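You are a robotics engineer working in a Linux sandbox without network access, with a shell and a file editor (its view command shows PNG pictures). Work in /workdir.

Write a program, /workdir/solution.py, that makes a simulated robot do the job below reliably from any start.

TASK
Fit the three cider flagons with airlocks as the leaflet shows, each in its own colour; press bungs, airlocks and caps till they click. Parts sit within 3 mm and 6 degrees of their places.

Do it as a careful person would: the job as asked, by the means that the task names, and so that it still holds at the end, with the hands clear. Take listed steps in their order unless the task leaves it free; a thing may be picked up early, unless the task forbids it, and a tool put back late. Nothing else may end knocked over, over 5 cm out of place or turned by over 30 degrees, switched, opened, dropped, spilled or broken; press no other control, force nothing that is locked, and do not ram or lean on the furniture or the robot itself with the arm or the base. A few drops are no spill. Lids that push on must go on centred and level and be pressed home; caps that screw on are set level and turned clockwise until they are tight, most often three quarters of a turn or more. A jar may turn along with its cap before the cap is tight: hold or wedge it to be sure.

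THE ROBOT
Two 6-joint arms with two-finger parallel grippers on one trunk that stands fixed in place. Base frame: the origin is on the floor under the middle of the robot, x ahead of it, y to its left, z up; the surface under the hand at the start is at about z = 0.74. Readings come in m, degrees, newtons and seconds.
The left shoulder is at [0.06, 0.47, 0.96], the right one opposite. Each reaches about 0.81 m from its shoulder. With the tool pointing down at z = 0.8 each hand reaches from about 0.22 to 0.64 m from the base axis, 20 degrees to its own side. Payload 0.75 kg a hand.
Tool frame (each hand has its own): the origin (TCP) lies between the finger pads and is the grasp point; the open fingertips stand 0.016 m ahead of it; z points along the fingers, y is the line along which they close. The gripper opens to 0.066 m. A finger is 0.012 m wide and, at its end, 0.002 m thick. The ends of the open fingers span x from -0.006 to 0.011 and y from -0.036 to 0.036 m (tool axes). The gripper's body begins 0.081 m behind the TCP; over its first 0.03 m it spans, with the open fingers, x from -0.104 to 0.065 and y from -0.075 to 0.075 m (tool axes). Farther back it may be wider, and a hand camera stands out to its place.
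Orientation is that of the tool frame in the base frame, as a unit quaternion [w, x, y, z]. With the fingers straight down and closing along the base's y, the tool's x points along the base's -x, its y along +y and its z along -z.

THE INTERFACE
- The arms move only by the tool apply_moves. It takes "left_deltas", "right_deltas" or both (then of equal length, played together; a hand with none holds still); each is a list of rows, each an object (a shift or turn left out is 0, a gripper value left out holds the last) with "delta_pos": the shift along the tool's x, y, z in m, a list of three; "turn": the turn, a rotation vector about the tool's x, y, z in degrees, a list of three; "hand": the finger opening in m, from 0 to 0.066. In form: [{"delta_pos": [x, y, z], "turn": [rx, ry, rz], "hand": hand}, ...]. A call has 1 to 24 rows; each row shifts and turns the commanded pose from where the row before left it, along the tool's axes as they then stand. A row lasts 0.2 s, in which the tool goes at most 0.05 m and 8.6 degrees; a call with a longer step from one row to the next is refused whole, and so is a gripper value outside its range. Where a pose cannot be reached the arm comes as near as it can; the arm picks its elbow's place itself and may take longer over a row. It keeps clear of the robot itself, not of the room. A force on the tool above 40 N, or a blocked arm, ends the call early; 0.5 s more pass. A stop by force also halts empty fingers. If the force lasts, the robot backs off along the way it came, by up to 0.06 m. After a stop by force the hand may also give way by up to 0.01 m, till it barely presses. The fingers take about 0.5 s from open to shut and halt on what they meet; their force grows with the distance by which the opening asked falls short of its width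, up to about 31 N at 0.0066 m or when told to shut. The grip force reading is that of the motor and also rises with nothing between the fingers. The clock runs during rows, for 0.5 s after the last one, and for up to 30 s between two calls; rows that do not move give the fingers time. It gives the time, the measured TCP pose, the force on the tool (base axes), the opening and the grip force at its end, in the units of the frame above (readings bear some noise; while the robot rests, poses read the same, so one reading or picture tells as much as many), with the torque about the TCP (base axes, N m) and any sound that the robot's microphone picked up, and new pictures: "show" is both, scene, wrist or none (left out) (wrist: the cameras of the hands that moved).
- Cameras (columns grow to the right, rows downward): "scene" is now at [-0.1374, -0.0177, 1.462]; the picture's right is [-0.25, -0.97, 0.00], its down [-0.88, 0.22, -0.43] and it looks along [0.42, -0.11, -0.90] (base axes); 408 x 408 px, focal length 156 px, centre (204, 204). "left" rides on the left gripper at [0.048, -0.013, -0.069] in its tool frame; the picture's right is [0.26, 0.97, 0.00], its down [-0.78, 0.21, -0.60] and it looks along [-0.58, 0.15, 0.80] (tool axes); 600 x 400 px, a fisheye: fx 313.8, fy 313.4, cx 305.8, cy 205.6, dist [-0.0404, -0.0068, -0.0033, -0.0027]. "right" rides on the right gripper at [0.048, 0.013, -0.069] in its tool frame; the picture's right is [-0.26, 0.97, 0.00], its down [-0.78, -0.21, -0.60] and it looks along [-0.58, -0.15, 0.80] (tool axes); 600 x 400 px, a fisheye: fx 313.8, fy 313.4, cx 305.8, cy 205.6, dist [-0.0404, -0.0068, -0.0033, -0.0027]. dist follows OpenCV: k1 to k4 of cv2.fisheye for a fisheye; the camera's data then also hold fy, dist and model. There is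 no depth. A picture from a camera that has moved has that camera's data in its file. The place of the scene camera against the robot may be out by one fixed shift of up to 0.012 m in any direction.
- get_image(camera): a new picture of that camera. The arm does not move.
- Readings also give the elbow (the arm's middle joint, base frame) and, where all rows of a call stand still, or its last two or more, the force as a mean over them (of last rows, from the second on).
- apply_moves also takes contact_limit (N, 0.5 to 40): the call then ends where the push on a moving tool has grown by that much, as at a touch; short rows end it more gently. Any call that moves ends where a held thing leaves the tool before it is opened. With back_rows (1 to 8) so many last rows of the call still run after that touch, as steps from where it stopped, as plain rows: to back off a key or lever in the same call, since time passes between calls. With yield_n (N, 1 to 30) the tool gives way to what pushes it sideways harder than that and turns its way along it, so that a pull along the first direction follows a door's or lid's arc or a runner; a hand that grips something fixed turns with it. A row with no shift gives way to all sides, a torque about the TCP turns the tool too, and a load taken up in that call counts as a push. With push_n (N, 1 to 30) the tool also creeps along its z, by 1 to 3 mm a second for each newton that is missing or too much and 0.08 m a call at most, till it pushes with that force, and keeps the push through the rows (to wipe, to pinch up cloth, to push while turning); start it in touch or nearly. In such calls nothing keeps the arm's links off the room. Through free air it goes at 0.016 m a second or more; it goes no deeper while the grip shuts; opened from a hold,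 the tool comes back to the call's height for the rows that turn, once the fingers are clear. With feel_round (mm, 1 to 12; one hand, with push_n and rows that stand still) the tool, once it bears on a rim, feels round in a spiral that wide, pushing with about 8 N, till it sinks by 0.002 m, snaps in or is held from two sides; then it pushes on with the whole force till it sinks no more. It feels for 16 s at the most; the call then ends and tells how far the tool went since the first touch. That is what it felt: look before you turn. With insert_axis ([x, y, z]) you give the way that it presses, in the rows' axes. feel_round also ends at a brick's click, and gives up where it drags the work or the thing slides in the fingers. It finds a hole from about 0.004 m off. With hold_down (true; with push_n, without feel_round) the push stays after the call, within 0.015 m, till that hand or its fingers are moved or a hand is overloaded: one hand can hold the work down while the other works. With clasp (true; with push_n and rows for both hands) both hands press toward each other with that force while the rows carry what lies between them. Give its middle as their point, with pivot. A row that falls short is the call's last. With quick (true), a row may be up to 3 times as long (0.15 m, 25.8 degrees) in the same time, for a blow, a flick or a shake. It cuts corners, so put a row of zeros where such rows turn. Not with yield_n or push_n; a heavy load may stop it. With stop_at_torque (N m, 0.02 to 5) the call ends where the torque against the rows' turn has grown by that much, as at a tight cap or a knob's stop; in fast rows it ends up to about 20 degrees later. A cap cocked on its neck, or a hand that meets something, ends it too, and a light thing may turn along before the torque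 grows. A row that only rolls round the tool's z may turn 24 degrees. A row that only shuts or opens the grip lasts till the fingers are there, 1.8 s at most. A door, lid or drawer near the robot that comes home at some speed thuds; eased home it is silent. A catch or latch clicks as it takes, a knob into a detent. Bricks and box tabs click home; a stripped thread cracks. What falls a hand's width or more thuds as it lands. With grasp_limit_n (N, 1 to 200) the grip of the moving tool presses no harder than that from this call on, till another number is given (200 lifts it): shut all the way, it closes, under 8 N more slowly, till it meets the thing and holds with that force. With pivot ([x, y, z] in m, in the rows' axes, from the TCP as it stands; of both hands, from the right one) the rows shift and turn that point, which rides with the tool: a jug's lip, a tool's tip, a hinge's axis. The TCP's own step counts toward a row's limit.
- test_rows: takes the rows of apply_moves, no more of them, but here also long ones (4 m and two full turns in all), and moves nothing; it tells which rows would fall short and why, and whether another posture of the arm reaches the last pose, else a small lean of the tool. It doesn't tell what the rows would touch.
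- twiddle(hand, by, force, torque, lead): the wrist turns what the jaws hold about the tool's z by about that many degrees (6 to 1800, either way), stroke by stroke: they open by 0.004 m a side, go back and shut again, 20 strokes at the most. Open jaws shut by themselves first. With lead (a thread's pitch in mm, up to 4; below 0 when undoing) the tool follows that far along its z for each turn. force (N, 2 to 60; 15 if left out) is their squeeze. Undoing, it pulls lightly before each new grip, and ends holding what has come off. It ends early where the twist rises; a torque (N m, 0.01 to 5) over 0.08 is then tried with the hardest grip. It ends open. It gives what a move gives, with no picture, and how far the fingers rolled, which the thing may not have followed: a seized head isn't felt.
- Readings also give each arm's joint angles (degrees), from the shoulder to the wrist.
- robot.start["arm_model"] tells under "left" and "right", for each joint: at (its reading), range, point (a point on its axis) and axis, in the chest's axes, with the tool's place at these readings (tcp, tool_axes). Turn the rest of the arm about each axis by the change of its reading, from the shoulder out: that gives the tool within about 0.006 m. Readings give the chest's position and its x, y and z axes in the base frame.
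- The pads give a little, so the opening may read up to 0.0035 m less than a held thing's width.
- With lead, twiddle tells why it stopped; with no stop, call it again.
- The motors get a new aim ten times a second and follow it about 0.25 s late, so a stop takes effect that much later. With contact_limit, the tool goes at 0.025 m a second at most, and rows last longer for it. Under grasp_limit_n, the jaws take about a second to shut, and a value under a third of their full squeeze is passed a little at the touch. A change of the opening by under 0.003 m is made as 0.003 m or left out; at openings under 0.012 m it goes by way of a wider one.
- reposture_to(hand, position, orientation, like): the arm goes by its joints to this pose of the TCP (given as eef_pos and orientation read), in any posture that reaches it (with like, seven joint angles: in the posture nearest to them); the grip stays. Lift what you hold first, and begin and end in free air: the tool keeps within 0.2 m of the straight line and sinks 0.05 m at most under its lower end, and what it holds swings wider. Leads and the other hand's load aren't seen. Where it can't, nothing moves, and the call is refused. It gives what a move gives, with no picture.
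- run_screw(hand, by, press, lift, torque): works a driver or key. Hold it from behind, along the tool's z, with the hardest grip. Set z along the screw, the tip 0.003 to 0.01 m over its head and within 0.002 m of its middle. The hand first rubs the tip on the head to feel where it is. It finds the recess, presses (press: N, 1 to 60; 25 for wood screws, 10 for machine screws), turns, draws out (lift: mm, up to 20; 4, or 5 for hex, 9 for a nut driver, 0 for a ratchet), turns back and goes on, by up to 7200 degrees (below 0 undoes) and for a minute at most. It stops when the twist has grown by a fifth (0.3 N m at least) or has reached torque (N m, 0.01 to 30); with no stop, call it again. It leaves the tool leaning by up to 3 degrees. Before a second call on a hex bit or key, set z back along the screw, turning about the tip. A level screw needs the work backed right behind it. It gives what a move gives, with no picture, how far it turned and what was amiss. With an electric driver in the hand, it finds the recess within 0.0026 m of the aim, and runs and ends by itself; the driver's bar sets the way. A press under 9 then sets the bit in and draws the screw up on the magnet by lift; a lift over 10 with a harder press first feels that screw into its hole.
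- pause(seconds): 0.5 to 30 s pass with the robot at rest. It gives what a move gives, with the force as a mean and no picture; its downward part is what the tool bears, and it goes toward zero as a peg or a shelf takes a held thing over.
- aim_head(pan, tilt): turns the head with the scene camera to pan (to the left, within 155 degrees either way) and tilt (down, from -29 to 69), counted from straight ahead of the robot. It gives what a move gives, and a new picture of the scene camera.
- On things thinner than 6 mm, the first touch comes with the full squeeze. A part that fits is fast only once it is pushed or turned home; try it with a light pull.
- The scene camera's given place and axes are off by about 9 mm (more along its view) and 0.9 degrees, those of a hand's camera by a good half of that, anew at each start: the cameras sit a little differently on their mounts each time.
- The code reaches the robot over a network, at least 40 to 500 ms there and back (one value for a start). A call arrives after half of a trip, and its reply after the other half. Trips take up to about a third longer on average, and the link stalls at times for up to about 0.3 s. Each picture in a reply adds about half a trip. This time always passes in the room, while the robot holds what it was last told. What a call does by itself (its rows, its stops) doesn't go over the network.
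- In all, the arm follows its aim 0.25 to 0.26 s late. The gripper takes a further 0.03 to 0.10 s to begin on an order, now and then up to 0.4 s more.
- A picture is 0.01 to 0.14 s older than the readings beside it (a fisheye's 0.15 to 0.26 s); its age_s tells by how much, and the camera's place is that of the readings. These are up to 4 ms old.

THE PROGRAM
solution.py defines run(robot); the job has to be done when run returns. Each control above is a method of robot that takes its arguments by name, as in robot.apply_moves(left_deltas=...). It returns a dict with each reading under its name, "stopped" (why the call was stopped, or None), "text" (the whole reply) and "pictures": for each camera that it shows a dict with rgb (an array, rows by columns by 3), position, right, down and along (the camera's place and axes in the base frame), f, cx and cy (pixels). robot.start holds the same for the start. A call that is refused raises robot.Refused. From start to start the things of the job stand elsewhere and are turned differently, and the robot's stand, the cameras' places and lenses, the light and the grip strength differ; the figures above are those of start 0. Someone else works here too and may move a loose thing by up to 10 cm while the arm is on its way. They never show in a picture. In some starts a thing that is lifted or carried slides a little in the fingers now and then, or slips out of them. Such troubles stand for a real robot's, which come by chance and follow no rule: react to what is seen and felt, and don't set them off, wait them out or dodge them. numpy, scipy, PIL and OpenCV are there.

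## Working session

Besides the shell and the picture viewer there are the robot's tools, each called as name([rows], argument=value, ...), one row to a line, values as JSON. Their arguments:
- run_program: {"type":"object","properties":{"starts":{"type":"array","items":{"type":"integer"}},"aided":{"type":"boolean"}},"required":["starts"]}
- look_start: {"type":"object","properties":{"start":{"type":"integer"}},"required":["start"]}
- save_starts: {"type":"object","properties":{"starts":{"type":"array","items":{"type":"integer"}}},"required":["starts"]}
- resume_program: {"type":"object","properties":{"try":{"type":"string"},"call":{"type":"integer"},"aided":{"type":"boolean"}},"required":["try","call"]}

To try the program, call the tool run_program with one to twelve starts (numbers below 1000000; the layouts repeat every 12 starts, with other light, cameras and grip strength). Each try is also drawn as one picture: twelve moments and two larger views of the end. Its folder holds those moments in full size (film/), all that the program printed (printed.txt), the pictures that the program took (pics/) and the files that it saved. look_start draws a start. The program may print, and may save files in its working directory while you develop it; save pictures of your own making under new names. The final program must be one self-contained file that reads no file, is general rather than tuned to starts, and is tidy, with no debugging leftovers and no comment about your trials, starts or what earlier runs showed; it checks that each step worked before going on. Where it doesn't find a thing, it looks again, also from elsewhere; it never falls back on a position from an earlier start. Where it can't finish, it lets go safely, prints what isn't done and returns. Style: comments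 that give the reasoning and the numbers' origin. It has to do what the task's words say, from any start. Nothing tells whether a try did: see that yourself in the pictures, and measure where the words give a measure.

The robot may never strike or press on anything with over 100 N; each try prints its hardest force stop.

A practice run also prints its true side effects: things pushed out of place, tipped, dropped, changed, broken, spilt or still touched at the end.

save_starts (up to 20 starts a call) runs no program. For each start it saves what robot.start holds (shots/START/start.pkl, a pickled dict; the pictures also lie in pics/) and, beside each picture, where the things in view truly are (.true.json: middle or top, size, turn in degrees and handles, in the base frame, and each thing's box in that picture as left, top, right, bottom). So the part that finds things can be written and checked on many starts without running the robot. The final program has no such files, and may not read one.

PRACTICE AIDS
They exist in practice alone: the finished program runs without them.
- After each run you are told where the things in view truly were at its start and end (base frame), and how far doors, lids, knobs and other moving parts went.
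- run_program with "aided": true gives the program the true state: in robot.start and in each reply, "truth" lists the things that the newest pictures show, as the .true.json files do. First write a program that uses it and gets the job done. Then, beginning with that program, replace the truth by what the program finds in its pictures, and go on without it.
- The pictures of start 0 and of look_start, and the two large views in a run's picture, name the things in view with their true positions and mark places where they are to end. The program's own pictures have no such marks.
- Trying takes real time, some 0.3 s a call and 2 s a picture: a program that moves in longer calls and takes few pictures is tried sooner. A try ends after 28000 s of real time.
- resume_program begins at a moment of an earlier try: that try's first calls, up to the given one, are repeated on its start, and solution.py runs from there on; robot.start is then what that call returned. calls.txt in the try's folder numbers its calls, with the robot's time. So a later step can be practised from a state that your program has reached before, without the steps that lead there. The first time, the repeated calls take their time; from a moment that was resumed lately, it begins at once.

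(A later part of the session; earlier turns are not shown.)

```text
] [-0.14, -0.19, 0.01] 
[-50.  35.  60.   0.  61.  55.] t 126.1 q-cmd [-0.09  0.67  0.3  -0.    0.43 -0.5 ] dp [-2.5  1.6 -9.1] [-9.43, 10.81, -2.96] [-0.15, -0.14, 0.02] 
[-50.  30.  61.   0.  59. 120.] t 129.8 q-cmd [-0.09  2.87  0.04 -0.    0.09 -0.4 ] dp [ -0.1  -1.3 -30.6] [9.25, -11.08, 0.04] [-0.12, -0.03, 0.06] 
[-43.  28.  69. -26.  51.  42.] t 134.1 q-cmd [-0.05  2.88 -0.14  0.07  0.44  0.5 ] dp [ -0.2  -0.9 -29.3] [11.63, -11.62, 0.71] [0.17, 0.1, -0.13] 
[-15.  12.  67.   0.  91.  -0.] t 138.2 q-cmd [-0.1   2.22  1.04 -0.2  -0.35  0.1 ] dp [  2.6  -2.4 -23. ] [1.14, -0.54, -4.84] [-0.13, -0.19, -0.09] 
[-28.  19.  70.  -0.  66.   0.] t 140.6 q-cmd [ 0.19  0.41  0.04 -0.1   0.95 -0.1 ] dp [-2.   2.7 -5.1] [-1.67, 1.45, 2.2] [0.06, 0.2, -0.04] 
[-28.  21.  85.  -0.  48.   0.] t 142.4 q-cmd [ 0.09  0.35 -0.16  0.    0.91 -0.2 ] dp [-2.   1.9 -3.3] [0.58, 0.26, 3.81] [0.09, 0.23, -0.04] 
[-28.  29.  93.  -0.  33.   0.] t 144.4 q-cmd [ 0.09  0.47 -0.29  0.1   0.82 -0.3 ] dp [-1.1  1.8 -3.5] [1.23, -0.69, 3.67] [0.16, 0.2, 0.01] 
[-28.  21.  85.  -0.  48.   0.] t 146.3 q-cmd [ 0.09  2.35  1.04 -0.2  -0.09  0.3 ] dp [ -5.5   2.7 -28.7] [0.26, -0.85, -5.64] [-0.1, -0.2, -0.02] 
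[-28.  19.  70.  -0.  66.   0.] t 148.1 q-cmd [-0.01  2.61  0.54 -0.3   0.05  0.4 ] dp [  0.6  -1.2 -28.1] [0.83, -0.46, -5.09] [-0.13, -0.2, -0.04] 
[-39.  -9. 105.   0.  58.  -0.] t 150.7 q-cmd [ 0.46  1.97 -0.3  -0.3   0.42  0.3 ] dp [  3.1  -0.  -12.6] [7.66, -5.49, 2.49] [0.11, 0.19, -0.04] 
[-39.  -3. 119.   0.  39.  -0.] t 152.7 q-cmd [ 0.26  0.1  -0.18 -0.3   0.58  0.3 ] dp [0.1 1.6 0. ] [0.73, -0.32, 3.92] [0.22, 0.11, -0.01] 
[-39.   9. 127.   0.  19.  -0.] t 154.7 q-cmd [ 0.26  0.07 -0.14 -0.7   0.47  0.6 ] dp [-0.2  1.2 -0.1] [0.91, -0.62, 4.24] [0.17, 0.18, -0.06] 
[-39.  -3. 119.   0.  39.  -0.] t 156.8 q-cmd [ 0.06  1.8   0.62 -0.4   0.18  0.4 ] dp [ -3.9   3.2 -16.6] [0.9, -0.09, -6.55] [-0.17, -0.14, 0.05] 
[-39.  -9. 105.   0.  58.  -0.] t 158.8 q-cmd [ 0.06  1.87  0.8  -0.4   0.02  0.4 ] dp [ -1.2  -0.  -18.1] [1.01, -1.15, -5.32] [-0.16, -0.12, 0.01] 
[-15.  13.  62.   0.  95.  -0.] t 161.6 q-cmd [ 0.    0.08  1.12 -0.1  -0.31  0.1 ] dp [-1.9 -0.  -6.7] [-11.16, 2.61, -6.94] [-0.03, -0.19, 0.0] 
[ 20.   2.  77.  -0. 111.   0.] t 164.8 q-cmd [-0.3   1.98  0.15 -0.1  -0.14 -0.  ] dp [  5.6  -0.2 -12.1] [10.95, 3.57, 3.91] [0.06, -0.22, 0.0] 
.
.
.
.
.
.
.
.
.
.
.
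.
.
.
.
.
.
.
.
.
.
.
.
.
.
.
.
.
.
.
.
.
.
.
.
.
.
.
.
.
.
.
.
.
.
.
.
.
.
.
.
.
.
.
.
.
.
.
.
.

start 3: the program ran to its end; ended at 146 s after 76 calls; force stops 0; side effects: none; picture: runs/008_start3/film.png
truly, at the start (base frame, m): red neck ring middle [0.426, 0.333, 0.746], turned -153.0 degrees; green neck ring middle [0.699, 0.522, 0.746], turned -160.0 degrees; float bell middle [0.334, -0.317, 0.761], turned 166.0 degrees; purple neck ring middle [0.372, 0.111, 0.746], turned 154.0 degrees; float bell middle [0.345, -0.444, 0.761], turned 147.0 degrees; red bung middle [0.367, 0.423, 0.753], turned -63.0 degrees; red airlock middle [0.653, -0.371, 0.757], turned 67.0 degrees; red dust cap middle [0.646, -0.224, 0.751], turned 145.0 degrees; green bung middle [0.536, 0.354, 0.753], turned 67.0 degrees; green dust cap middle [0.618, -0.006, 0.751], turned -94.0 degrees; purple bung middle [0.377, 0.224, 0.753], turned 48.0 degrees; purple airlock middle [0.396, -0.176, 0.757], turned -9.0 degrees; purple dust cap middle [0.402, -0.095, 0.751], turned -3.0 degrees; airlock stand middle [0.495, -0.27, 0.753], turned -90.0 degrees; flagon carrier middle [0.5, 0.05, 0.81], turned -90.0 degrees
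truly, at the end (base frame, m): red neck ring middle [0.426, 0.333, 0.746], turned -153.0 degrees; float bell middle [0.597, 0.116, 0.761], turned -147.0 degrees; green neck ring middle [0.699, 0.522, 0.746], turned -160.0 degrees; float bell middle [0.334, -0.317, 0.761], turned 166.0 degrees; purple neck ring middle [0.372, 0.111, 0.746], turned 154.0 degrees; float bell middle [0.345, -0.444, 0.761], turned 147.0 degrees; red bung middle [0.367, 0.423, 0.753], turned -63.0 degrees; red airlock middle [0.653, -0.371, 0.757], turned 67.0 degrees; red dust cap middle [0.646, -0.224, 0.751], turned 145.0 degrees; green bung middle [0.536, 0.354, 0.753], turned 67.0 degrees; green airlock middle [0.723, -0.2, 0.757], turned -58.0 degrees; green dust cap middle [0.618, -0.006, 0.751], turned -94.0 degrees; purple bung middle [0.377, 0.224, 0.753], turned 48.0 degrees; purple airlock middle [0.396, -0.176, 0.757], turned -9.0 degrees; purple dust cap middle [0.402, -0.095, 0.751], turned -3.0 degrees
, 0.19, 0.04] 
[-15.  12.  67.   0.  91.  -0.] t 94.7 q-cmd [ 0.4   2.82 -0.86 -0.1   0.45  0.1 ] dp [  7.    1.  -17.3] [15.06, -3.59, 5.89] [0.04, 0.02, -0.01] 
[-35.  31.  56.   0.  84.  -0.] t 97.7 q-cmd [-0.03 -0.15  1.74 -0.2  -0.19  0.  ] dp [-5.1  2.1 -8.8] [-13.4, 9.27, -4.68] [0.17, 0.14, 0.05] 
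[-35.  22.  85.  -0.  48.   0.] t 100.8 q-cmd [-0.03  2.47  0.12 -0.1   0.21  0.2 ] dp [ -2.2   0.9 -23.8] [12.32, -8.35, -0.17] [0.11, 0.24, -0.02] 
[-43.  18. 100.  47.  32. -67.] t 105.3 q-cmd [ 0.04  2.17  0.1  -0.26  0.05  0.05] dp [ -1.4   1.8 -21.6] [9.45, -8.65, -2.0] [0.13, 0.14, 0.16] 
[-35.  21.  83.  -0.  52. -55.] t 108.8 q-cmd [-0.03  0.18  1.09 -0.1  -0.27  0.3 ] dp [-4.   1.6 -8.1] [-11.1, 7.27, -2.91] [-0.04, -0.16, 0.01] 
[-35.  21.  83.   0.  52.  55.] t 116.2 q-cmd [-0.03  0.58  0.59 -0.1   0.03 -0.4 ] dp [-2.9  1.2 -9.1] [-6.85, 4.64, -1.87] [-0.15, -0.12, 0.05] 
[-35.  16.  83.   0.  51. 120.] t 120.3 q-cmd [-0.03  2.3   0.4  -0.    0.09 -0.2 ] dp [ -0.7   0.2 -24.7] [5.51, -4.43, -2.82] [-0.07, -0.24, -0.02] 
[-28.  15.  89. -29.  45.  48.] t 124.9 q-cmd [-0.36  2.51 -0.09  0.57  0.23 -0.19] dp [ -0.8  -2.2 -23.3] [12.53, -6.64, 0.72] [0.14, 0.21, -0.2] 
[-15.  12.  67.   0.  91.  -0.] t 128.4 q-cmd [-0.2   2.32  0.64 -0.3  -0.25  0.2 ] dp [  3.7  -3.2 -21.9] [-0.58, -0.13, -6.09] [-0.12, -0.21, -0.04] 
[-14.   9.  84.  -0.  62.   0.] t 130.8 q-cmd [-0.3   2.35 -0.11  0.1   0.36 -0.2 ] dp [  1.5  -2.3 -19.8] [13.49, -4.04, 3.35] [0.08, 0.26, -0.01] 
[-14.  13.  98.  -0.  44.   0.] t 133.0 q-cmd [-0.2   0.26  0.14  0.    0.09 -0.3 ] dp [-1.6 -1.4 -3.7] [2.36, -0.78, 4.3] [0.03, 0.23, 0.01] 
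[-14.  22. 106.  -0.  27.   0.] t 135.1 q-cmd [-0.    0.44 -0.52  0.    0.58 -0.1 ] dp [ 0.3 -0.1 -1.7] [2.99, -0.75, 4.04] [0.04, 0.25, 0.01] 
[-14.  13.  98.  -0.  44.   0.] t 137.7 q-cmd [-0.    2.46  0.34  0.2   0.29 -0.4 ] dp [ -3.6   1.6 -23.2] [-1.11, 0.74, -6.49] [0.02, -0.23, -0.03] 
[-14.   9.  84.  -0.  62.   0.] t 139.7 q-cmd [-0.2   2.65  0.39  0.3   0.06 -0.6 ] dp [  1.5  -1.  -25.4] [-0.93, 0.05, -6.17] [0.01, -0.26, 0.02] 
[-15.  13.  62.   0.  95.  -0.] t 142.2 q-cmd [ 0.1   0.38  0.72 -0.1  -0.01 -0.2 ] dp [-0.9  0.3 -7.2] [-12.74, 3.73, -8.61] [-0.02, -0.25, 0.02] 
[ 20.   2.  77.  -0. 111.   0.] t 145.6 q-cmd [ 0.1   1.78  0.35 -0.1  -0.54  0.1 ] dp [  5.2   2.3 -12.8] [11.56, 3.99, 4.88] [0.08, -0.26, 0.0] 
.
.
.
.
.
.
.
.
.
.
.
.
.
.
.
.
.
.
.
.
.
.
.
.
.
.
.
.
.
.
.
.
.
.
.
.
.
.
.
.
.
.
.
.
.
.
.
.
.
.
.
.
.
.
.
.
.
.
.
.

start 4: the program ran to its end; ended at 150 s after 82 calls; force stops 0; side effects: none; picture: runs/008_start4/film.png
truly, at the start (base frame, m): red neck ring middle [0.373, 0.087, 0.746], turned -84.0 degrees; float bell middle [0.385, -0.139, 0.761], turned 84.0 degrees; green neck ring middle [0.656, 0.262, 0.746], turned -32.0 degrees; float bell middle [0.335, -0.323, 0.761], turned -24.0 degrees; purple neck ring middle [0.357, 0.238, 0.746], turned 4.0 degrees; float bell middle [0.653, -0.459, 0.761], turned -157.0 degrees; red bung middle [0.638, 0.401, 0.753], turned 2.0 degrees; red airlock middle [0.408, -0.435, 0.757], turned 130.0 degrees; red dust cap middle [0.397, -0.059, 0.751], turned -127.0 degrees; green bung middle [0.585, 0.185, 0.753], turned 83.0 degrees; green airlock middle [0.39, -0.31, 0.757], turned -87.0 degrees; green dust cap middle [0.66, -0.238, 0.751], turned -13.0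 degrees; purple bung middle [0.491, 0.328, 0.753], turned 31.0 degrees; purple airlock middle [0.635, -0.009, 0.757], turned 123.0 degrees; purple dust cap middle [0.593, -0.309, 0.751], turned -14.0 degrees; flagon carrier middle [0.5, -0.05, 0.81], turned -90.0 degrees
truly, at the end (base frame, m): red neck ring middle [0.373, 0.087, 0.746], turned -84.0 degrees; float bell middle [0.385, -0.139, 0.761], turned 84.0 degrees; green neck ring middle [0.656, 0.262, 0.746], turned -32.0 degrees; float bell middle [0.335, -0.323, 0.761], turned -24.0 degrees; purple neck ring middle [0.357, 0.238, 0.746], turned 4.0 degrees; float bell middle [0.653, -0.459, 0.761], turned -157.0 degrees; red bung middle [0.638, 0.401, 0.753], turned 2.0 degrees; red airlock middle [0.408, -0.435, 0.757], turned 130.0 degrees; red dust cap middle [0.397, -0.059, 0.751], turned -127.0 degrees; green bung middle [0.585, 0.185, 0.753], turned 83.0 degrees; green airlock middle [0.39, -0.31, 0.757], turned -87.0 degrees; green dust cap middle [0.66, -0.238, 0.751], turned -13.0 degrees; purple bung middle [0.491, 0.328, 0.753], turned 31.0 degrees; purple airlock middle [0.635, -0.009, 0.757], turned 123.0 degrees; purple dust cap middle [0.593, -0.309, 0.751], turned -14.0 degrees; airlock stand middle [0.495, -0.37, 0.753], turned -90.0 degrees
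[0.04, -0.14, 0.04] 
[-15.  12.  67.   0.  91.  -0.] t 101.7 q-cmd [ 0.5   1.72  0.34 -0.    0.25  0.2 ] dp [  2.8   3.  -15.2] [13.5, -3.45, 5.96] [0.04, -0.15, 0.01] 
[-43.  41.  37.  -0.  92.   0.] t 105.2 q-cmd [ 0.08  0.64  0.04  0.1   0.42 -0.  ] dp [-0.1  2.2 -6.3] [-12.53, 11.92, -5.54] [0.29, 0.16, 0.04] 
[-43.  35.  63.  -0.  57.  -0.] t 107.8 q-cmd [-0.02  3.05 -0.54  0.1   0.89 -0.2 ] dp [ -1.6   2.2 -29.7] [14.97, -13.23, 0.48] [0.26, 0.22, -0.05] 
[-50.  28.  82.  40.  36. -58.] t 111.5 q-cmd [ 0.06  2.83 -0.3  -0.45  0.54  0.45] dp [ -0.8   2.1 -28.4] [10.54, -11.73, -1.59] [0.2, 0.11, 0.21] 
[-43.  34.  60.  -0.  60. -55.] t 114.4 q-cmd [-0.12  0.38  0.99  0.1  -0.17 -0.  ] dp [ -3.2   1.5 -10.3] [-13.02, 11.67, -3.69] [-0.16, -0.28, -0.01] 
[-43.  34.  60.   0.  60.  55.] t 121.1 q-cmd [-0.02  0.68  0.39 -0.    0.23  0.  ] dp [-1.9  1.4 -9.7] [-9.66, 8.38, -2.73] [-0.14, -0.24, 0.08] 
[-43.  30.  61.   0.  59. 120.] t 124.9 q-cmd [-0.02  2.68  0.26  0.3  -0.04 -0.6 ] dp [  0.5  -0.1 -29.8] [14.39, -13.2, 2.43] [0.17, 0.17, 0.05] 
[-37.  27.  70. -26.  50.  42.] t 129.4 q-cmd [-0.2   2.94 -0.14  0.36  0.24  0.14] dp [ -0.4  -1.9 -30.2] [14.93, -10.65, 1.33] [0.22, 0.2, -0.15] 
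[-15.  12.  67.   0.  91.  -0.] t 133.3 q-cmd [-0.    3.02 -0.06 -0.   -0.05  0.5 ] dp [  6.4  -1.9 -23.5] [-0.89, 0.11, -6.37] [-0.11, -0.24, -0.01] 
[-18.   2.  93.  -0.  60.   0.] t 135.7 q-cmd [0.04 2.07 0.12 0.   0.41 0.1 ] dp [  1.1  -0.  -17.4] [12.0, -3.22, 3.18] [0.04, 0.29, -0.01] 
[-18.   7. 107.  -0.  41.   0.] t 137.8 q-cmd [0.04 0.03 0.19 0.   0.18 0.2 ] dp [-2.   0.9 -1.8] [2.03, -0.67, 4.62] [0.12, 0.3, 0.02] 
[-18.  17. 115.  -0.  24.   0.] t 139.6 q-cmd [ 0.14  0.41  0.03 -0.1  -0.04  0.3 ] dp [-1.3  1.1 -3.5] [2.84, -1.16, 4.27] [0.15, 0.31, -0.01] 
[-18.   7. 107.  -0.  41.   0.] t 141.7 q-cmd [-0.26  2.13  1.09  0.1  -0.22 -0.2 ] dp [ -6.4   0.6 -22.6] [-1.03, 1.22, -6.61] [-0.15, -0.24, 0.01] 
[-18.   2.  93.  -0.  60.   0.] t 143.7 q-cmd [-0.16  1.87  0.82  0.1   0.11 -0.1 ] dp [ -1.4  -0.8 -20.5] [-0.6, -0.27, -6.61] [-0.08, -0.27, 0.01] 
[-15.  13.  62.   0.  95.  -0.] t 146.4 q-cmd [-0.2  -0.22  1.42  0.1  -0.51  0.  ] dp [-2.4 -1.  -6.2] [-13.04, 3.04, -8.8] [0.0, -0.28, 0.03] 
[ 20.   2.  77.  -0. 111.   0.] t 149.6 q-cmd [-0.3   2.08 -0.25 -0.1  -0.44 -0.1 ] dp [  7.2   0.7 -11.2] [11.93, 3.46, 4.94] [0.1, -0.28, 0.03] 
.
.
.
.
.
.
.
.
.
.
.
.
.
.
.
.
.
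.
.
.
.
.
.
.
.
.
.
.
.
.
.
.
.
.
.
.
.
.
.
.
.
.
.
.
.
.
.
.
.
.
.
.
.
.
.
.
.
.
.
.

start 5: the program ran to its end; ended at 154 s after 88 calls; force stops 0; side effects: none; picture: runs/008_start5/film.png
truly, at the start (base frame, m): red neck ring middle [0.316, 0.061, 0.746], turned 137.0 degrees; float bell middle [0.613, -0.13, 0.761], turned -65.0 degrees; green neck ring middle [0.469, 0.175, 0.746], turned -41.0 degrees; float bell middle [0.584, -0.297, 0.761], turned 159.0 degrees; purple neck ring middle [0.3, -0.055, 0.746], turned 87.0 degrees; float bell middle [0.613, -0.416, 0.761], turned 139.0 degrees; red bung middle [0.534, 0.392, 0.753], turned 140.0 degrees; red airlock middle [0.302, -0.136, 0.757], turned 135.0 degrees; red dust cap middle [0.539, -0.473, 0.751], turned -138.0 degrees; green bung middle [0.382, 0.357, 0.753], turned 147.0 degrees; green airlock middle [0.402, -0.533, 0.757], turned 92.0 degrees; green dust cap middle [0.335, -0.34, 0.751], turned 99.0 degrees; purple bung middle [0.591, 0.177, 0.753], turned -147.0 degrees; purple airlock middle [0.329, -0.218, 0.757], turned -159.0 degrees; purple dust cap middle [0.31, -0.444, 0.751], turned 87.0 degrees; airlock stand middle [0.445, -0.42, 0.753], turned -90.0 degrees
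truly, at the end (base frame, m): red neck ring middle [0.316, 0.061, 0.746], turned 137.0 degrees; float bell middle [0.613, -0.13, 0.761], turned -65.0 degrees; green neck ring middle [0.469, 0.175, 0.746], turned -41.0 degrees; float bell middle [0.584, -0.297, 0.761], turned 159.0 degrees; purple neck ring middle [0.3, -0.055, 0.746], turned 87.0 degrees; float bell middle [0.613, -0.416, 0.761], turned 139.0 degrees; red bung middle [0.534, 0.392, 0.753], turned 140.0 degrees; red airlock middle [0.302, -0.136, 0.757], turned 135.0 degrees; red dust cap middle [0.539, -0.473, 0.751], turned -138.0 degrees; green bung middle [0.382, 0.357, 0.753], turned 147.0 degrees; green airlock middle [0.402, -0.533, 0.757], turned 92.0 degrees; green dust cap middle [0.335, -0.34, 0.751], turned 99.0 degrees; purple bung middle [0.591, 0.177, 0.753], turned -147.0 degrees; purple airlock middle [0.329, -0.218, 0.757], turned -159.0 degrees; purple dust cap middle [0.31, -0.444, 0.751], turned 87.0 degrees; airlock stand middle [0.445, -0.42, 0.753], turned -90.0 degrees
] [-9.95, 10.71, -2.5] [-0.13, -0.2, 0.0] 
[-50.  35.  60.   0.  61.  55.] t 114.4 q-cmd [-0.09  0.57  0.3  -0.    0.23 -0.4 ] dp [-2.   1.3 -8.2] [-8.9, 10.49, -2.42] [-0.08, -0.07, 0.03] 
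[-50.  30.  61.   0.  59. 120.] t 118.1 q-cmd [-0.09  2.97  0.04 -0.    0.19 -0.3 ] dp [  0.2  -0.9 -32.1] [7.08, -8.1, -1.11] [0.03, 0.02, 0.04] 
[-43.  28.  69. -26.  51.  42.] t 122.5 q-cmd [-0.15  2.88 -0.24  0.27  0.54  0.2 ] dp [ -0.6  -1.3 -29.9] [11.66, -11.21, 0.62] [0.23, 0.14, -0.16] 
[-15.  12.  67.   0.  91.  -0.] t 126.7 q-cmd [-0.3   2.12  0.64 -0.1  -0.85 -0.  ] dp [  4.5  -3.9 -20.3] [11.21, -3.66, 2.75] [-0.16, -0.24, -0.02] 
[-9.  7. 87.  0. 61. -0.] t 128.9 q-cmd [-0.16  2.4  -0.19 -0.1   0.69  0.  ] dp [  1.2  -2.  -19.7] [11.67, -2.05, 2.22] [-0.01, 0.29, -0.02] 
[ -9.  11. 101.   0.  43.  -0.] t 130.9 q-cmd [-0.06  0.33 -0.05 -0.1   0.42  0.1 ] dp [-1.4 -0.3 -2.8] [1.05, -0.05, 3.93] [-0.04, 0.28, 0.0] 
[ -9.  21. 108.   0.  26.  -0.] t 132.7 q-cmd [-0.06 -0.15  0.28 -0.1   0.47  0.1 ] dp [-3.9  0.2 -1.5] [1.48, -0.41, 3.47] [0.02, 0.29, 0.03] 
[ -9.  11. 101.   0.  43.  -0.] t 134.6 q-cmd [0.04 2.13 0.85 0.1  0.02 0.  ] dp [ -5.9   1.2 -22.6] [0.92, -0.39, -5.43] [0.03, -0.27, 0.03] 
[-9.  7. 87.  0. 61. -0.] t 136.6 q-cmd [ 0.04  2.1   0.91 -0.   -0.11  0.  ] dp [ -0.4   0.6 -23.5] [1.01, -0.35, -4.96] [0.03, -0.27, 0.03] 
[-19. -19. 115.   0.  59.  -0.] t 139.0 q-cmd [ 0.24  1.19  0.46 -0.3   0.15  0.3 ] dp [ -0.5   1.3 -10.6] [7.86, -1.67, 2.83] [0.05, 0.3, -0.03] 
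[-19. -13. 130.   0.  38.  -0.] t 141.0 q-cmd [ 0.14 -0.3   0.01 -0.4   0.49  0.3 ] dp [-2.1  0.7  0.4] [0.13, 0.8, 4.03] [-0.01, 0.28, 0.02] 
[-19.   0. 139.   0.  15.  -0.] t 143.0 q-cmd [ 0.04  0.03  0.06 -0.7   0.21  0.5 ] dp [-1.5  0.  -0.9] [0.96, -0.6, 4.27] [0.1, 0.28, 0.03] 
[-19. -13. 130.   0.  38.  -0.] t 145.1 q-cmd [ 0.04  1.6   0.81 -0.2  -0.31  0.  ] dp [ -4.3   1.3 -14.5] [1.42, 0.28, -6.0] [-0.12, -0.25, 0.03] 
[-19. -19. 115.   0.  59.  -0.] t 147.1 q-cmd [ 0.14  1.09  1.36 -0.2  -0.45  0.1 ] dp [ -2.2   1.  -15.1] [1.27, -1.41, -5.7] [-0.02, -0.24, 0.04] 
[-15.  13.  62.   0.  95.  -0.] t 150.3 q-cmd [ 0.    0.18  0.72 -0.1  -0.21 -0.1 ] dp [-0.8 -0.2 -5.5] [-10.82, 2.46, -6.56] [-0.13, -0.25, 0.0] 
[ 20.   2.  77.  -0. 111.   0.] t 153.5 q-cmd [-0.2   1.68  0.35 -0.1  -0.34 -0.1 ] dp [  4.7  -0.2 -11.8] [10.1, 3.15, 3.49] [0.06, -0.3, -0.03] 
.
.
.
.
.
.
.
.
.
.
.
.
.
.
.
.
.
.
.
.
.
.
.
.
.
.
.
.
.
.
.
.
.
.
.
.
.
.
.
.
.
.
.
.
.
.
.
.
.
.
.
.
.
.
.
.
.
.
.
.

start 6: the program ran to its end; ended at 158 s after 88 calls; force stops 0; side effects: none; picture: runs/008_start6/film.png
truly, at the start (base frame, m): red neck ring middle [0.358, 0.34, 0.746], turned 88.0 degrees; green neck ring middle [0.508, 0.367, 0.746], turned -117.0 degrees; float bell middle [0.545, -0.407, 0.761], turned -145.0 degrees; purple neck ring middle [0.503, 0.252, 0.746], turned 171.0 degrees; float bell middle [0.309, -0.436, 0.761], turned 128.0 degrees; red bung middle [0.662, 0.248, 0.753], turned -132.0 degrees; red airlock middle [0.549, -0.014, 0.757], turned -34.0 degrees; red dust cap middle [0.338, -0.229, 0.751], turned -16.0 degrees; green bung middle [0.546, 0.449, 0.753], turned 147.0 degrees; green airlock middle [0.601, -0.312, 0.757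], turned -115.0 degrees; green dust cap middle [0.359, -0.353, 0.751], turned 134.0 degrees; purple bung middle [0.388, 0.249, 0.753], turned 158.0 degrees; purple airlock middle [0.327, -0.072, 0.757], turned 126.0 degrees; purple dust cap middle [0.558, -0.089, 0.751], turned 56.0 degrees; flagon carrier middle [0.45, 0.0, 0.81], turned -90.0 degrees; airlock stand middle [0.445, -0.32, 0.753], turned -90.0 degrees
truly, at the end (base frame, m): red neck ring middle [0.358, 0.34, 0.746], turned 88.0 degrees; green neck ring middle [0.508, 0.367, 0.746], turned -117.0 degrees; float bell middle [0.545, -0.407, 0.761], turned -145.0 degrees; purple neck ring middle [0.503, 0.252, 0.746], turned 171.0 degrees; float bell middle [0.309, -0.436, 0.761], turned 128.0 degrees; red bung middle [0.662, 0.248, 0.753], turned -132.0 degrees; red airlock middle [0.549, -0.014, 0.757], turned -34.0 degrees; red dust cap middle [0.338, -0.229, 0.751], turned -16.0 degrees; green bung middle [0.546, 0.449, 0.753], turned 147.0 degrees; green airlock middle [0.601, -0.312, 0.757], turned -115.0 degrees; green dust cap middle [0.359, -0.353, 0.751], turned 134.0 degrees; purple bung middle [0.388, 0.249, 0.753], turned 158.0 degrees; purple airlock middle [0.327, -0.072, 0.757], turned 126.0 degrees; purple dust cap middle [0.558, -0.089, 0.751], turned 56.0 degrees
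8.8, 7.62, -2.21] [-0.13, -0.21, 0.0] 
[-43.  19.  85.   0.  51.  55.] t 120.2 q-cmd [ 0.01  0.41  0.58 -0.1   0.21  0.  ] dp [-2.8  2.  -7.7] [-6.69, 5.71, -1.59] [-0.06, -0.01, 0.02] 
[-43.  15.  85.   0.  50. 120.] t 124.1 q-cmd [ 0.01  2.25  0.38 -0.1  -0.13  0.  ] dp [ -0.2  -0.  -23.5] [6.19, -5.91, -0.78] [-0.13, -0.2, 0.04] 
[-35.  13.  91. -30.  44.  48.] t 128.4 q-cmd [-0.05  2.38  0.02  0.16  0.3   0.42] dp [ -0.2  -0.4 -22.8] [10.8, -7.26, 0.26] [0.17, 0.13, -0.14] 
[-15.  12.  67.   0.  91.  -0.] t 131.9 q-cmd [ 0.1   2.12  0.74 -0.1  -0.15  0.4 ] dp [  2.9  -0.9 -20.7] [-0.26, -0.12, -5.65] [-0.09, -0.2, -0.01] 
[-13.   3.  92.   0.  60.  -0.] t 134.4 q-cmd [-0.15  2.26 -0.09  0.2   0.53 -0.2 ] dp [  1.2  -1.4 -17.8] [11.2, -3.28, 2.91] [0.11, 0.21, -0.03] 
[-13.   8. 106.   0.  42.  -0.] t 136.4 q-cmd [-0.15  0.21 -0.03  0.1   0.32 -0.3 ] dp [-1.  -0.5 -2.1] [1.45, -0.92, 3.89] [0.1, 0.23, 0.01] 
[-13.  18. 113.   0.  24.  -0.] t 138.3 q-cmd [-0.05  0.16  0.03  0.3   0.41 -0.4 ] dp [-1.8  0.1 -1.6] [1.66, -0.69, 3.52] [0.09, 0.24, -0.03] 
[-13.   8. 106.   0.  42.  -0.] t 140.4 q-cmd [-0.05  2.11  0.97 -0.   -0.38 -0.1 ] dp [ -5.3   0.6 -22.7] [-0.36, -0.38, -5.93] [-0.08, -0.23, -0.02] 
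[-13.   3.  92.   0.  60.  -0.] t 142.4 q-cmd [-0.05  1.96  1.01 -0.1  -0.27  0.  ] dp [ -0.8  -0.4 -22.3] [0.65, -0.06, -5.39] [-0.1, -0.23, 0.0] 
[-2.  8. 85.  0. 62. -0.] t 144.3 q-cmd [-0.13  0.12  1.08 -0.   -0.3   0.1 ] dp [-3.1 -1.1 -8.5] [-10.36, 0.76, -4.23] [-0.03, -0.22, -0.01] 
[-2. 12. 99.  0. 44. -0.] t 146.4 q-cmd [-0.13  0.17  0.17 -0.    0.26  0.  ] dp [-2.  -0.5 -2.8] [1.76, -0.21, 3.96] [-0.01, 0.27, -0.03] 
[ -2.  22. 107.   0.  27.  -0.] t 148.2 q-cmd [-0.03  0.55 -0.1   0.1   0.15  0.  ] dp [-1.3 -0.3 -4. ] [1.62, -0.36, 3.59] [0.04, 0.24, -0.04] 
[-2. 12. 99.  0. 44. -0.] t 150.5 q-cmd [-0.03  2.17  1.07 -0.1  -0.34  0.2 ] dp [ -5.9  -0.3 -24.6] [-0.74, -0.09, -5.55] [-0.02, -0.24, 0.02] 
[-2.  8. 85.  0. 62. -0.] t 152.6 q-cmd [-0.03  2.12  1.08 -0.1  -0.3   0.3 ] dp [ -0.5  -1.  -25. ] [0.05, 0.21, -5.84] [-0.11, -0.21, 0.0] 
[-15.  13.  62.   0.  95.  -0.] t 155.0 q-cmd [ 0.2   0.18  0.92 -0.1  -0.51  0.1 ] dp [ 0.1  1.8 -6.4] [-11.3, 2.91, -6.56] [0.03, -0.17, 0.02] 
[ 20.   2.  77.  -0. 111.   0.] t 158.3 q-cmd [-0.1   1.88  0.15  0.   -0.34  0.1 ] dp [  5.2   1.4 -12. ] [10.43, 3.29, 4.23] [0.11, -0.24, 0.01] 
.
.
.
.
.
.
.
.
.
.
.
.
.
.
.
.
.
.
.
.
.
.
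.
.
.
.
.
.
.
.
.
.
.
.
.
.
.
.
.
.
.
.
.
.
.
.
.
.
.
.
.
.
.
.
.
.
.
.
.
.

start 7: the program ran to its end; ended at 139 s after 76 calls; force stops 0; side effects: none; picture: runs/008_start7/film.png
truly, at the start (base frame, m): red neck ring middle [0.362, 0.049, 0.746], turned 127.0 degrees; float bell middle [0.358, -0.227, 0.761], turned -16.0 degrees; green neck ring middle [0.441, 0.369, 0.746], turned -85.0 degrees; float bell middle [0.573, -0.353, 0.761], turned 98.0 degrees; purple neck ring middle [0.64, -0.035, 0.746], turned -56.0 degrees; float bell middle [0.668, -0.289, 0.761], turned 67.0 degrees; red bung middle [0.497, 0.272, 0.753], turned -34.0 degrees; red airlock middle [0.628, -0.165, 0.757], turned 34.0 degrees; red dust cap middle [0.354, -0.343, 0.751], turned -43.0 degrees; green bung middle [0.396, 0.22, 0.753], turned -61.0 degrees; green airlock middle [0.479, -0.154, 0.757], turned -3.0 degrees; green dust cap middle [0.58, -0.263, 0.751], turned 145.0 degrees; purple bung middle [0.356, 0.452, 0.753], turned 43.0 degrees; purple airlock middle [0.503, -0.421, 0.757], turned -173.0 degrees; purple dust cap middle [0.397, -0.136, 0.751], turned -69.0 degrees; flagon carrier middle [0.5, 0.05, 0.81], turned -90.0 degrees
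truly, at the end (base frame, m): red neck ring middle [0.362, 0.049, 0.746], turned 127.0 degrees; float bell middle [0.358, -0.227, 0.761], turned -16.0 degrees; green neck ring middle [0.441, 0.369, 0.746], turned -85.0 degrees; float bell middle [0.573, -0.353, 0.761], turned 98.0 degrees; purple neck ring middle [0.64, -0.035, 0.746], turned -56.0 degrees; float bell middle [0.668, -0.289, 0.761], turned 67.0 degrees; red bung middle [0.497, 0.272, 0.753], turned -34.0 degrees; red airlock middle [0.628, -0.165, 0.757], turned 34.0 degrees; red dust cap middle [0.354, -0.343, 0.751], turned -43.0 degrees; green bung middle [0.396, 0.22, 0.753], turned -61.0 degrees; green airlock middle [0.479, -0.154, 0.757], turned -3.0 degrees; green dust cap middle [0.58, -0.263, 0.751], turned 145.0 degrees; purple bung middle [0.356, 0.452, 0.753], turned 43.0 degrees; purple airlock middle [0.503, -0.421, 0.757], turned -173.0 degrees; purple dust cap middle [0.397, -0.136, 0.751], turned -69.0 degrees
1] [0.0, 0.26, 0.04] 
[-15.  12.  67.   0.  91.  -0.] t 90.1 q-cmd [ 0.2   2.22 -0.06 -0.    0.45  0.  ] dp [  3.7   0.5 -17.3] [12.83, -2.81, 5.0] [-0.01, 0.24, 0.02] 
[-35.  31.  56.   0.  84.  -0.] t 93.0 q-cmd [ 0.17  0.65  0.54 -0.1   0.21  0.1 ] dp [-1.5  1.8 -9.1] [-11.02, 7.61, -3.55] [-0.04, 0.07, -0.05] 
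[-35.  22.  85.  -0.  48.   0.] t 95.9 q-cmd [-0.03  2.57 -0.08  0.    0.41 -0.1 ] dp [ -2.3   0.8 -24.2] [9.97, -7.5, -1.36] [0.08, 0.2, 0.02] 
[-43.  18. 100.  47.  32. -67.] t 100.0 q-cmd [ 0.14  2.37  0.1  -0.36  0.05  0.45] dp [ -1.    2.6 -23. ] [8.15, -7.82, -2.25] [0.13, 0.13, 0.16] 
[-35.  21.  83.  -0.  52. -55.] t 103.3 q-cmd [-0.03  0.08  1.19 -0.1  -0.47  0.3 ] dp [-3.7  1.3 -8. ] [-8.66, 5.54, -1.49] [-0.04, -0.13, 0.04] 
[-35.  21.  83.   0.  52.  55.] t 110.2 q-cmd [-0.03  0.48  0.49  0.1   0.03 -0.  ] dp [-2.2  2.  -7.6] [-4.76, 3.5, 0.13] [-0.01, -0.03, 0.0] 
[-35.  16.  83.   0.  51. 120.] t 114.2 q-cmd [-0.03  2.5   0.3   0.1  -0.01 -0.3 ] dp [  0.1   0.3 -25.9] [6.09, -4.51, -2.16] [-0.06, -0.21, -0.02] 
[-28.  15.  89. -29.  45.  48.] t 118.5 q-cmd [-0.06  2.51  0.01 -0.13  0.23  0.71] dp [ -0.1  -1.2 -23.6] [10.61, -5.95, 0.19] [0.1, 0.08, -0.12] 
[-15.  12.  67.   0.  91.  -0.] t 121.8 q-cmd [ 0.    2.12  0.94 -0.2  -0.35  0.3 ] dp [  2.7  -1.7 -21.6] [1.12, -0.51, -4.93] [-0.12, -0.18, -0.05] 
[-15.  -9. 106.  -0.  58.   0.] t 124.4 q-cmd [-0.15  2.   -0.05  0.    0.25 -0.  ] dp [  1.6  -1.4 -13.5] [8.56, -3.06, 2.11] [0.12, 0.15, 0.02] 
[-15.  -4. 120.  -0.  39.   0.] t 126.5 q-cmd [-0.15  0.3  -0.06  0.1   0.16 -0.1 ] dp [-0.9 -1.1 -2.2] [0.88, 0.24, 3.95] [0.03, 0.22, -0.01] 
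[-15.   8. 128.  -0.  19.   0.] t 128.6 q-cmd [-0.15  0.18 -0.05  0.    0.28 -0.  ] dp [-1.5 -0.7 -1.7] [0.84, -1.01, 3.84] [0.09, 0.2, -0.03] 
[-15.  -4. 120.  -0.  39.   0.] t 130.8 q-cmd [-0.05  1.9   0.74 -0.1  -0.24  0.1 ] dp [ -4.7   0.4 -17.4] [0.85, -0.7, -5.56] [-0.06, -0.22, 0.03] 
[-15.  -9. 106.  -0.  58.   0.] t 132.7 q-cmd [ 0.05  1.6   0.45 -0.1   0.25  0.2 ] dp [ -0.4   0.5 -14.9] [0.78, -1.01, -4.87] [-0.08, -0.19, 0.01] 
[-15.  13.  62.   0.  95.  -0.] t 135.6 q-cmd [ 0.1   0.08  1.32 -0.2  -0.61  0.2 ] dp [-0.9  0.6 -8.2] [-10.26, 3.16, -6.47] [-0.11, -0.15, 0.0] 
[ 20.   2.  77.  -0. 111.   0.] t 138.8 q-cmd [-0.1   2.08 -0.45  0.   -0.04  0.1 ] dp [  6.1   1.4 -10.5] [10.15, 3.38, 3.69] [0.12, -0.17, 0.05] 
.
.
.
.
.
.
.
.
.
.
.
.
.
.
.
.
.
.
.
.
.
.
.
.
.
.
.
.
.
.
.
.
.
.
.
.
.
.
.
.
.
.
.
.
.
.
.
.
.
.
.
.
.
.
.
.
.
.
.
.

start 8: the program ran to its end; ended at 164 s after 92 calls; force stops 0; side effects: none; picture: runs/008_start8/film.png
truly, at the start (base frame, m): red neck ring middle [0.427, 0.127, 0.746], turned 119.0 degrees; float bell middle [0.68, -0.583, 0.761], turned -75.0 degrees; green neck ring middle [0.325, -0.011, 0.746], turned -5.0 degrees; float bell middle [0.606, -0.547, 0.761], turned 20.0 degrees; purple neck ring middle [0.453, 0.026, 0.746], turned 159.0 degrees; float bell middle [0.567, -0.501, 0.761], turned -37.0 degrees; red bung middle [0.42, 0.263, 0.753], turned 153.0 degrees; red airlock middle [0.536, -0.745, 0.757], turned -76.0 degrees; red dust cap middle [0.59, -0.405, 0.751], turned -48.0 degrees; green bung middle [0.349, -0.136, 0.753], turned 27.0 degrees; green airlock middle [0.514, -0.458, 0.757], turned 47.0 degrees; green dust cap middle [0.331, -0.486, 0.751], turned -172.0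 degrees; purple bung middle [0.573, -0.248, 0.753], turned 99.0 degrees; purple airlock middle [0.294, -0.251, 0.757], turned -109.0 degrees; purple dust cap middle [0.365, -0.729, 0.751], turned 62.0 degrees; flagon carrier middle [0.45, -0.25, 0.81], turned -90.0 degrees
truly, at the end (base frame, m): red neck ring middle [0.427, 0.127, 0.746], turned 119.0 degrees; float bell middle [0.68, -0.583, 0.761], turned -75.0 degrees; green neck ring middle [0.325, -0.011, 0.746], turned -5.0 degrees; float bell middle [0.606, -0.547, 0.761], turned 20.0 degrees; purple neck ring middle [0.453, 0.026, 0.746], turned 159.0 degrees; red bung middle [0.42, 0.263, 0.753], turned 153.0 degrees; red airlock middle [0.536, -0.745, 0.757], turned -76.0 degrees; green bung middle [0.349, -0.136, 0.753], turned 27.0 degrees; green airlock middle [0.514, -0.458, 0.757], turned 47.0 degrees; green dust cap middle [0.331, -0.486, 0.751], turned -172.0 degrees; purple bung middle [0.573, -0.248, 0.753], turned 99.0 degrees; purple airlock middle [0.294, -0.251, 0.757], turned -109.0 degrees; purple dust cap middle [0.365, -0.729, 0.751], turned 62.0 degrees; airlock stand middle [0.445, -0.57, 0.753], turned -90.0 degrees
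 -0.15, 0.01] 
[-57.  43.  44.   0.  68.  55.] t 124.6 q-cmd [-0.09  2.72  0.27 -0.    0.01 -0.2 ] dp [ -1.7   0.8 -31.6] [7.17, -11.53, -0.1] [-0.04, -0.03, -0.01] 
[-57.  39.  46.   0.  65. 120.] t 128.3 q-cmd [-0.09  2.9   0.48  0.1  -0.47 -0.3 ] dp [  0.2  -1.3 -34.6] [12.83, -21.12, 3.62] [0.22, 0.11, 0.01] 
[-52.  44.  40. -22.  62.  35.] t 132.8 q-cmd [-0.15  0.43  0.76  0.28  0.21 -0.04] dp [ -2.4   1.1 -10.8] [-11.27, 14.24, -2.73] [0.23, 0.08, -0.05] 
[-15.  12.  67.   0.  91.  -0.] t 137.7 q-cmd [-0.3   2.42  0.14 -0.1  -0.55 -0.  ] dp [  5.7  -4.2 -19.7] [14.4, -4.39, 5.09] [-0.11, -0.19, -0.01] 
[-43.  11.  81.   0.  63.  -0.] t 140.6 q-cmd [ 0.16  2.19  0.16 -0.    0.14 -0.1 ] dp [  2.3  -0.4 -20.4] [11.35, -9.71, 3.35] [0.13, 0.25, -0.02] 
[-43.  15.  95.   0.  45.  -0.] t 142.6 q-cmd [ 0.06  0.18 -0.06  0.2   0.18 -0.2 ] dp [ 0.   1.1 -1.6] [1.71, -0.94, 4.14] [0.21, 0.18, 0.0] 
[-43.  24. 103.   0.  28.  -0.] t 144.4 q-cmd [ 0.06  0.48 -0.42  0.1   0.24 -0.4 ] dp [ 1.   0.  -2.1] [1.78, -1.42, 3.95] [0.21, 0.12, 0.0] 
[-43.  15.  95.   0.  45.  -0.] t 146.2 q-cmd [-0.04  2.68  0.74 -0.1  -0.22 -0.1 ] dp [ -3.5   2.7 -27.6] [-0.55, 0.2, -6.33] [-0.2, -0.16, -0.01] 
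[-43.  11.  81.   0.  63.  -0.] t 148.2 q-cmd [-0.04  2.59  0.76 -0.   -0.26  0.  ] dp [  0.6  -1.1 -27.9] [-0.13, 0.04, -6.14] [-0.22, -0.13, -0.03] 
[-30.  -5. 102.  -0.  59.   0.] t 150.4 q-cmd [-0.1   1.77  0.18  0.   -0.05  0.1 ] dp [  1.3  -1.3 -14.3] [9.79, -6.32, 3.26] [0.23, 0.2, -0.02] 
[-30.   0. 115.  -0.  40.   0.] t 152.3 q-cmd [ 0.1   0.19 -0.16  0.2   0.17 -0.3 ] dp [ 0.3  0.5 -1.1] [1.53, -0.26, 4.76] [0.05, 0.22, 0.03] 
[-30.  11. 123.  -0.  20.   0.] t 154.1 q-cmd [-0.1   0.14 -0.32  0.8   0.38 -1.1 ] dp [ 0.2 -0.1  0. ] [2.16, -0.72, 4.26] [0.17, 0.21, -0.01] 
[-30.   0. 115.  -0.  40.   0.] t 156.2 q-cmd [-0.2   2.19  0.54  0.3   0.07 -0.6 ] dp [ -4.2   1.4 -19. ] [-0.31, 0.35, -6.9] [-0.15, -0.19, 0.01] 
[-30.  -5. 102.  -0.  59.   0.] t 158.1 q-cmd [-0.3   2.17  0.68  0.3  -0.15 -0.5 ] dp [  0.   -1.2 -20.3] [0.44, 0.42, -6.29] [-0.16, -0.16, -0.02] 
[-15.  13.  62.   0.  95.  -0.] t 160.7 q-cmd [-0.1   0.28  0.62 -0.1  -0.11  0.1 ] dp [-1.  -1.1 -6. ] [-12.83, 3.2, -8.08] [-0.11, -0.18, 0.0] 
[ 20.   2.  77.  -0. 111.   0.] t 163.9 q-cmd [-0.1   1.58  0.65 -0.1  -0.74  0.1 ] dp [  5.    0.5 -12.8] [11.74, 3.98, 5.27] [0.02, -0.19, 0.0] 
.
.
.
.
.
.
.
.
.
.
.
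.
.
.
.
.
.
.
.
.
.
.
.
.
.
.
.
.
.
.
.
.
.
.
.
.
.
.
.
.
.
.
.
.
.
.
.
.
.
.
.
.
.
.
.
.
.
.
.
.

start 9: the program ran to its end; ended at 162 s after 88 calls; force stops 0; side effects: none; picture: runs/008_start9/film.png
truly, at the start (base frame, m): red neck ring middle [0.352, 0.252, 0.746], turned 66.0 degrees; float bell middle [0.629, -0.216, 0.761], turned -99.0 degrees; green neck ring middle [0.374, 0.108, 0.746], turned -63.0 degrees; float bell middle [0.349, -0.352, 0.761], turned 122.0 degrees; purple neck ring middle [0.531, 0.272, 0.746], turned -63.0 degrees; float bell middle [0.364, -0.569, 0.761], turned -164.0 degrees; red bung middle [0.623, 0.136, 0.753], turned -56.0 degrees; red airlock middle [0.647, -0.596, 0.757], turned 76.0 degrees; red dust cap middle [0.741, -0.356, 0.751], turned -39.0 degrees; green bung middle [0.344, -0.087, 0.753], turned -116.0 degrees; green airlock middle [0.592, -0.484, 0.757], turned -156.0 degrees; green dust cap middle [0.513, -0.629, 0.751], turned -18.0 degrees; purple bung middle [0.708, 0.256, 0.753], turned 167.0 degrees; purple airlock middle [0.626, -0.05, 0.757], turned -51.0 degrees; purple dust cap middle [0.399, -0.222, 0.751], turned 59.0 degrees; flagon carrier middle [0.5, -0.15, 0.81], turned -90.0 degrees
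truly, at the end (base frame, m): red neck ring middle [0.352, 0.252, 0.746], turned 66.0 degrees; float bell middle [0.629, -0.216, 0.761], turned -99.0 degrees; green neck ring middle [0.374, 0.108, 0.746], turned -63.0 degrees; float bell middle [0.349, -0.352, 0.761], turned 122.0 degrees; purple neck ring middle [0.531, 0.272, 0.746], turned -63.0 degrees; float bell middle [0.364, -0.569, 0.761], turned -164.0 degrees; red bung middle [0.623, 0.136, 0.753], turned -56.0 degrees; red airlock middle [0.647, -0.596, 0.757], turned 76.0 degrees; red dust cap middle [0.741, -0.356, 0.751], turned -39.0 degrees; green bung middle [0.344, -0.087, 0.753], turned -116.0 degrees; green airlock middle [0.592, -0.484, 0.757], turned -156.0 degrees; green dust cap middle [0.513, -0.629, 0.751], turned -18.0 degrees; purple bung middle [0.708, 0.256, 0.753], turned 167.0 degrees; purple airlock middle [0.626, -0.05, 0.757], turned -51.0 degrees; purple dust cap middle [0.399, -0.222, 0.751], turned 59.0 degrees; airlock stand middle [0.495, -0.47, 0.753], turned -90.0 degrees
.25, 0.01] 
[-49.  47.  37.   0.  71.  55.] t 120.7 q-cmd [-0.09  0.94 -0.   -0.    0.37 -0.2 ] dp [ -1.6   0.8 -10.7] [-12.14, 13.99, -3.97] [-0.22, -0.11, 0.01] 
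[-49.  42.  40.   0.  68. 120.] t 124.7 q-cmd [-0.09  2.98  0.07 -0.1   0.16 -0.3 ] dp [ -0.1  -1.  -34.6] [7.32, -8.8, -0.06] [0.1, 0.01, 0.03] 
[-43.  37.  52. -23.  57.  38.] t 129.4 q-cmd [-0.26  2.96 -0.22  0.33  0.26  0.24] dp [ -1.   -2.2 -32.7] [14.9, -14.81, 2.07] [0.23, 0.13, -0.12] 
[-15.  12.  67.   0.  91.  -0.] t 134.0 q-cmd [-0.1   2.12  0.04 -0.3  -0.35 -0.  ] dp [  4.9  -3.1 -17. ] [12.75, -3.9, 4.56] [-0.14, -0.28, -0.02] 
[-37. -15. 111.  -0.  58.  -0.] t 136.9 q-cmd [ 0.04  1.69 -0.17  0.1   0.29 -0.4 ] dp [  1.9  -0.6 -10.2] [7.26, -4.87, 3.28] [0.27, 0.23, -0.01] 
[-37.  -9. 126.  -0.  38.   0.] t 139.0 q-cmd [-0.06  0.37 -0.15  0.1   0.08 -0.4 ] dp [-0.2 -0.2 -2. ] [1.5, 0.04, 3.85] [0.21, 0.25, -0.02] 
[-37.   4. 134.  -0.  17.   0.] t 141.1 q-cmd [-0.16  0.33 -0.18  0.    0.14 -0.5 ] dp [-0.8 -0.4 -1.5] [1.96, -1.0, 4.63] [0.17, 0.31, 0.03] 
[-37.  -9. 126.  -0.  38.   0.] t 143.4 q-cmd [-0.16  1.67  0.65  0.2  -0.22 -0.6 ] dp [ -3.6   1.8 -14.5] [0.0, 0.25, -6.32] [-0.13, -0.24, 0.02] 
[-37. -15. 111.  -0.  58.  -0.] t 145.5 q-cmd [-0.26  1.49  1.03  0.2  -0.31 -0.7 ] dp [ -1.6  -0.1 -15.7] [0.49, 0.14, -5.94] [-0.13, -0.22, -0.09] 
[-23.  13.  78.   0.  64.  -0.] t 148.2 q-cmd [-0.4   0.36  0.9   0.2  -0.16 -0.4 ] dp [-3.  -1.6 -8.2] [-10.58, 4.21, -5.22] [-0.14, -0.26, -0.01] 
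[-23.  17.  93.   0.  46.  -0.] t 150.0 q-cmd [-0.4   0.35  0.13  0.3   0.12 -0.6 ] dp [-2.4 -1.6 -3.9] [1.81, -0.93, 3.96] [0.04, 0.33, -0.05] 
[-23.  25. 100.   0.  29.  -0.] t 152.1 q-cmd [-0.2   0.48 -0.16  0.4   0.38 -0.5 ] dp [-1.8 -0.8 -3.4] [2.63, -0.91, 3.78] [0.07, 0.31, 0.03] 
[-23.  17.  93.   0.  46.  -0.] t 154.5 q-cmd [-0.2   2.15  0.83  0.4  -0.18 -0.6 ] dp [ -5.2   0.9 -24.7] [-1.64, 0.12, -5.73] [-0.09, -0.26, -0.03] 
[-23.  13.  78.   0.  64.  -0.] t 156.4 q-cmd [-0.2   2.26  0.6   0.4  -0.06 -0.5 ] dp [  0.6  -0.8 -24.6] [-0.51, -0.38, -5.37] [-0.04, -0.29, -0.01] 
[-15.  13.  62.   0.  95.  -0.] t 158.8 q-cmd [-0.3   2.08  1.22  0.1  -0.51 -0.2 ] dp [  3.4  -3.1 -22.6] [-1.59, 0.32, -6.31] [-0.04, -0.29, 0.03] 
[ 20.   2.  77.  -0. 111.   0.] t 162.1 q-cmd [-0.2   1.78  0.25 -0.1  -0.54 -0.1 ] dp [  5.6   0.3 -12. ] [10.55, 3.07, 4.84] [0.08, -0.3, 0.02] 
.
.
.
.
.
.
.
.
.
.
.
.
.
.
.
.
.
.
.
.
.
.
.
.
.
.
.
.
.
.
.
.
.
.
.
.
.
.
.
.
.
.
.
.
.
.
.
.
.
.
.
.
.
.
.
.
.
.
.
.

start 10: the program ran to its end; ended at 140 s after 82 calls; force stops 0; side effects: none; picture: runs/008_start10/film.png
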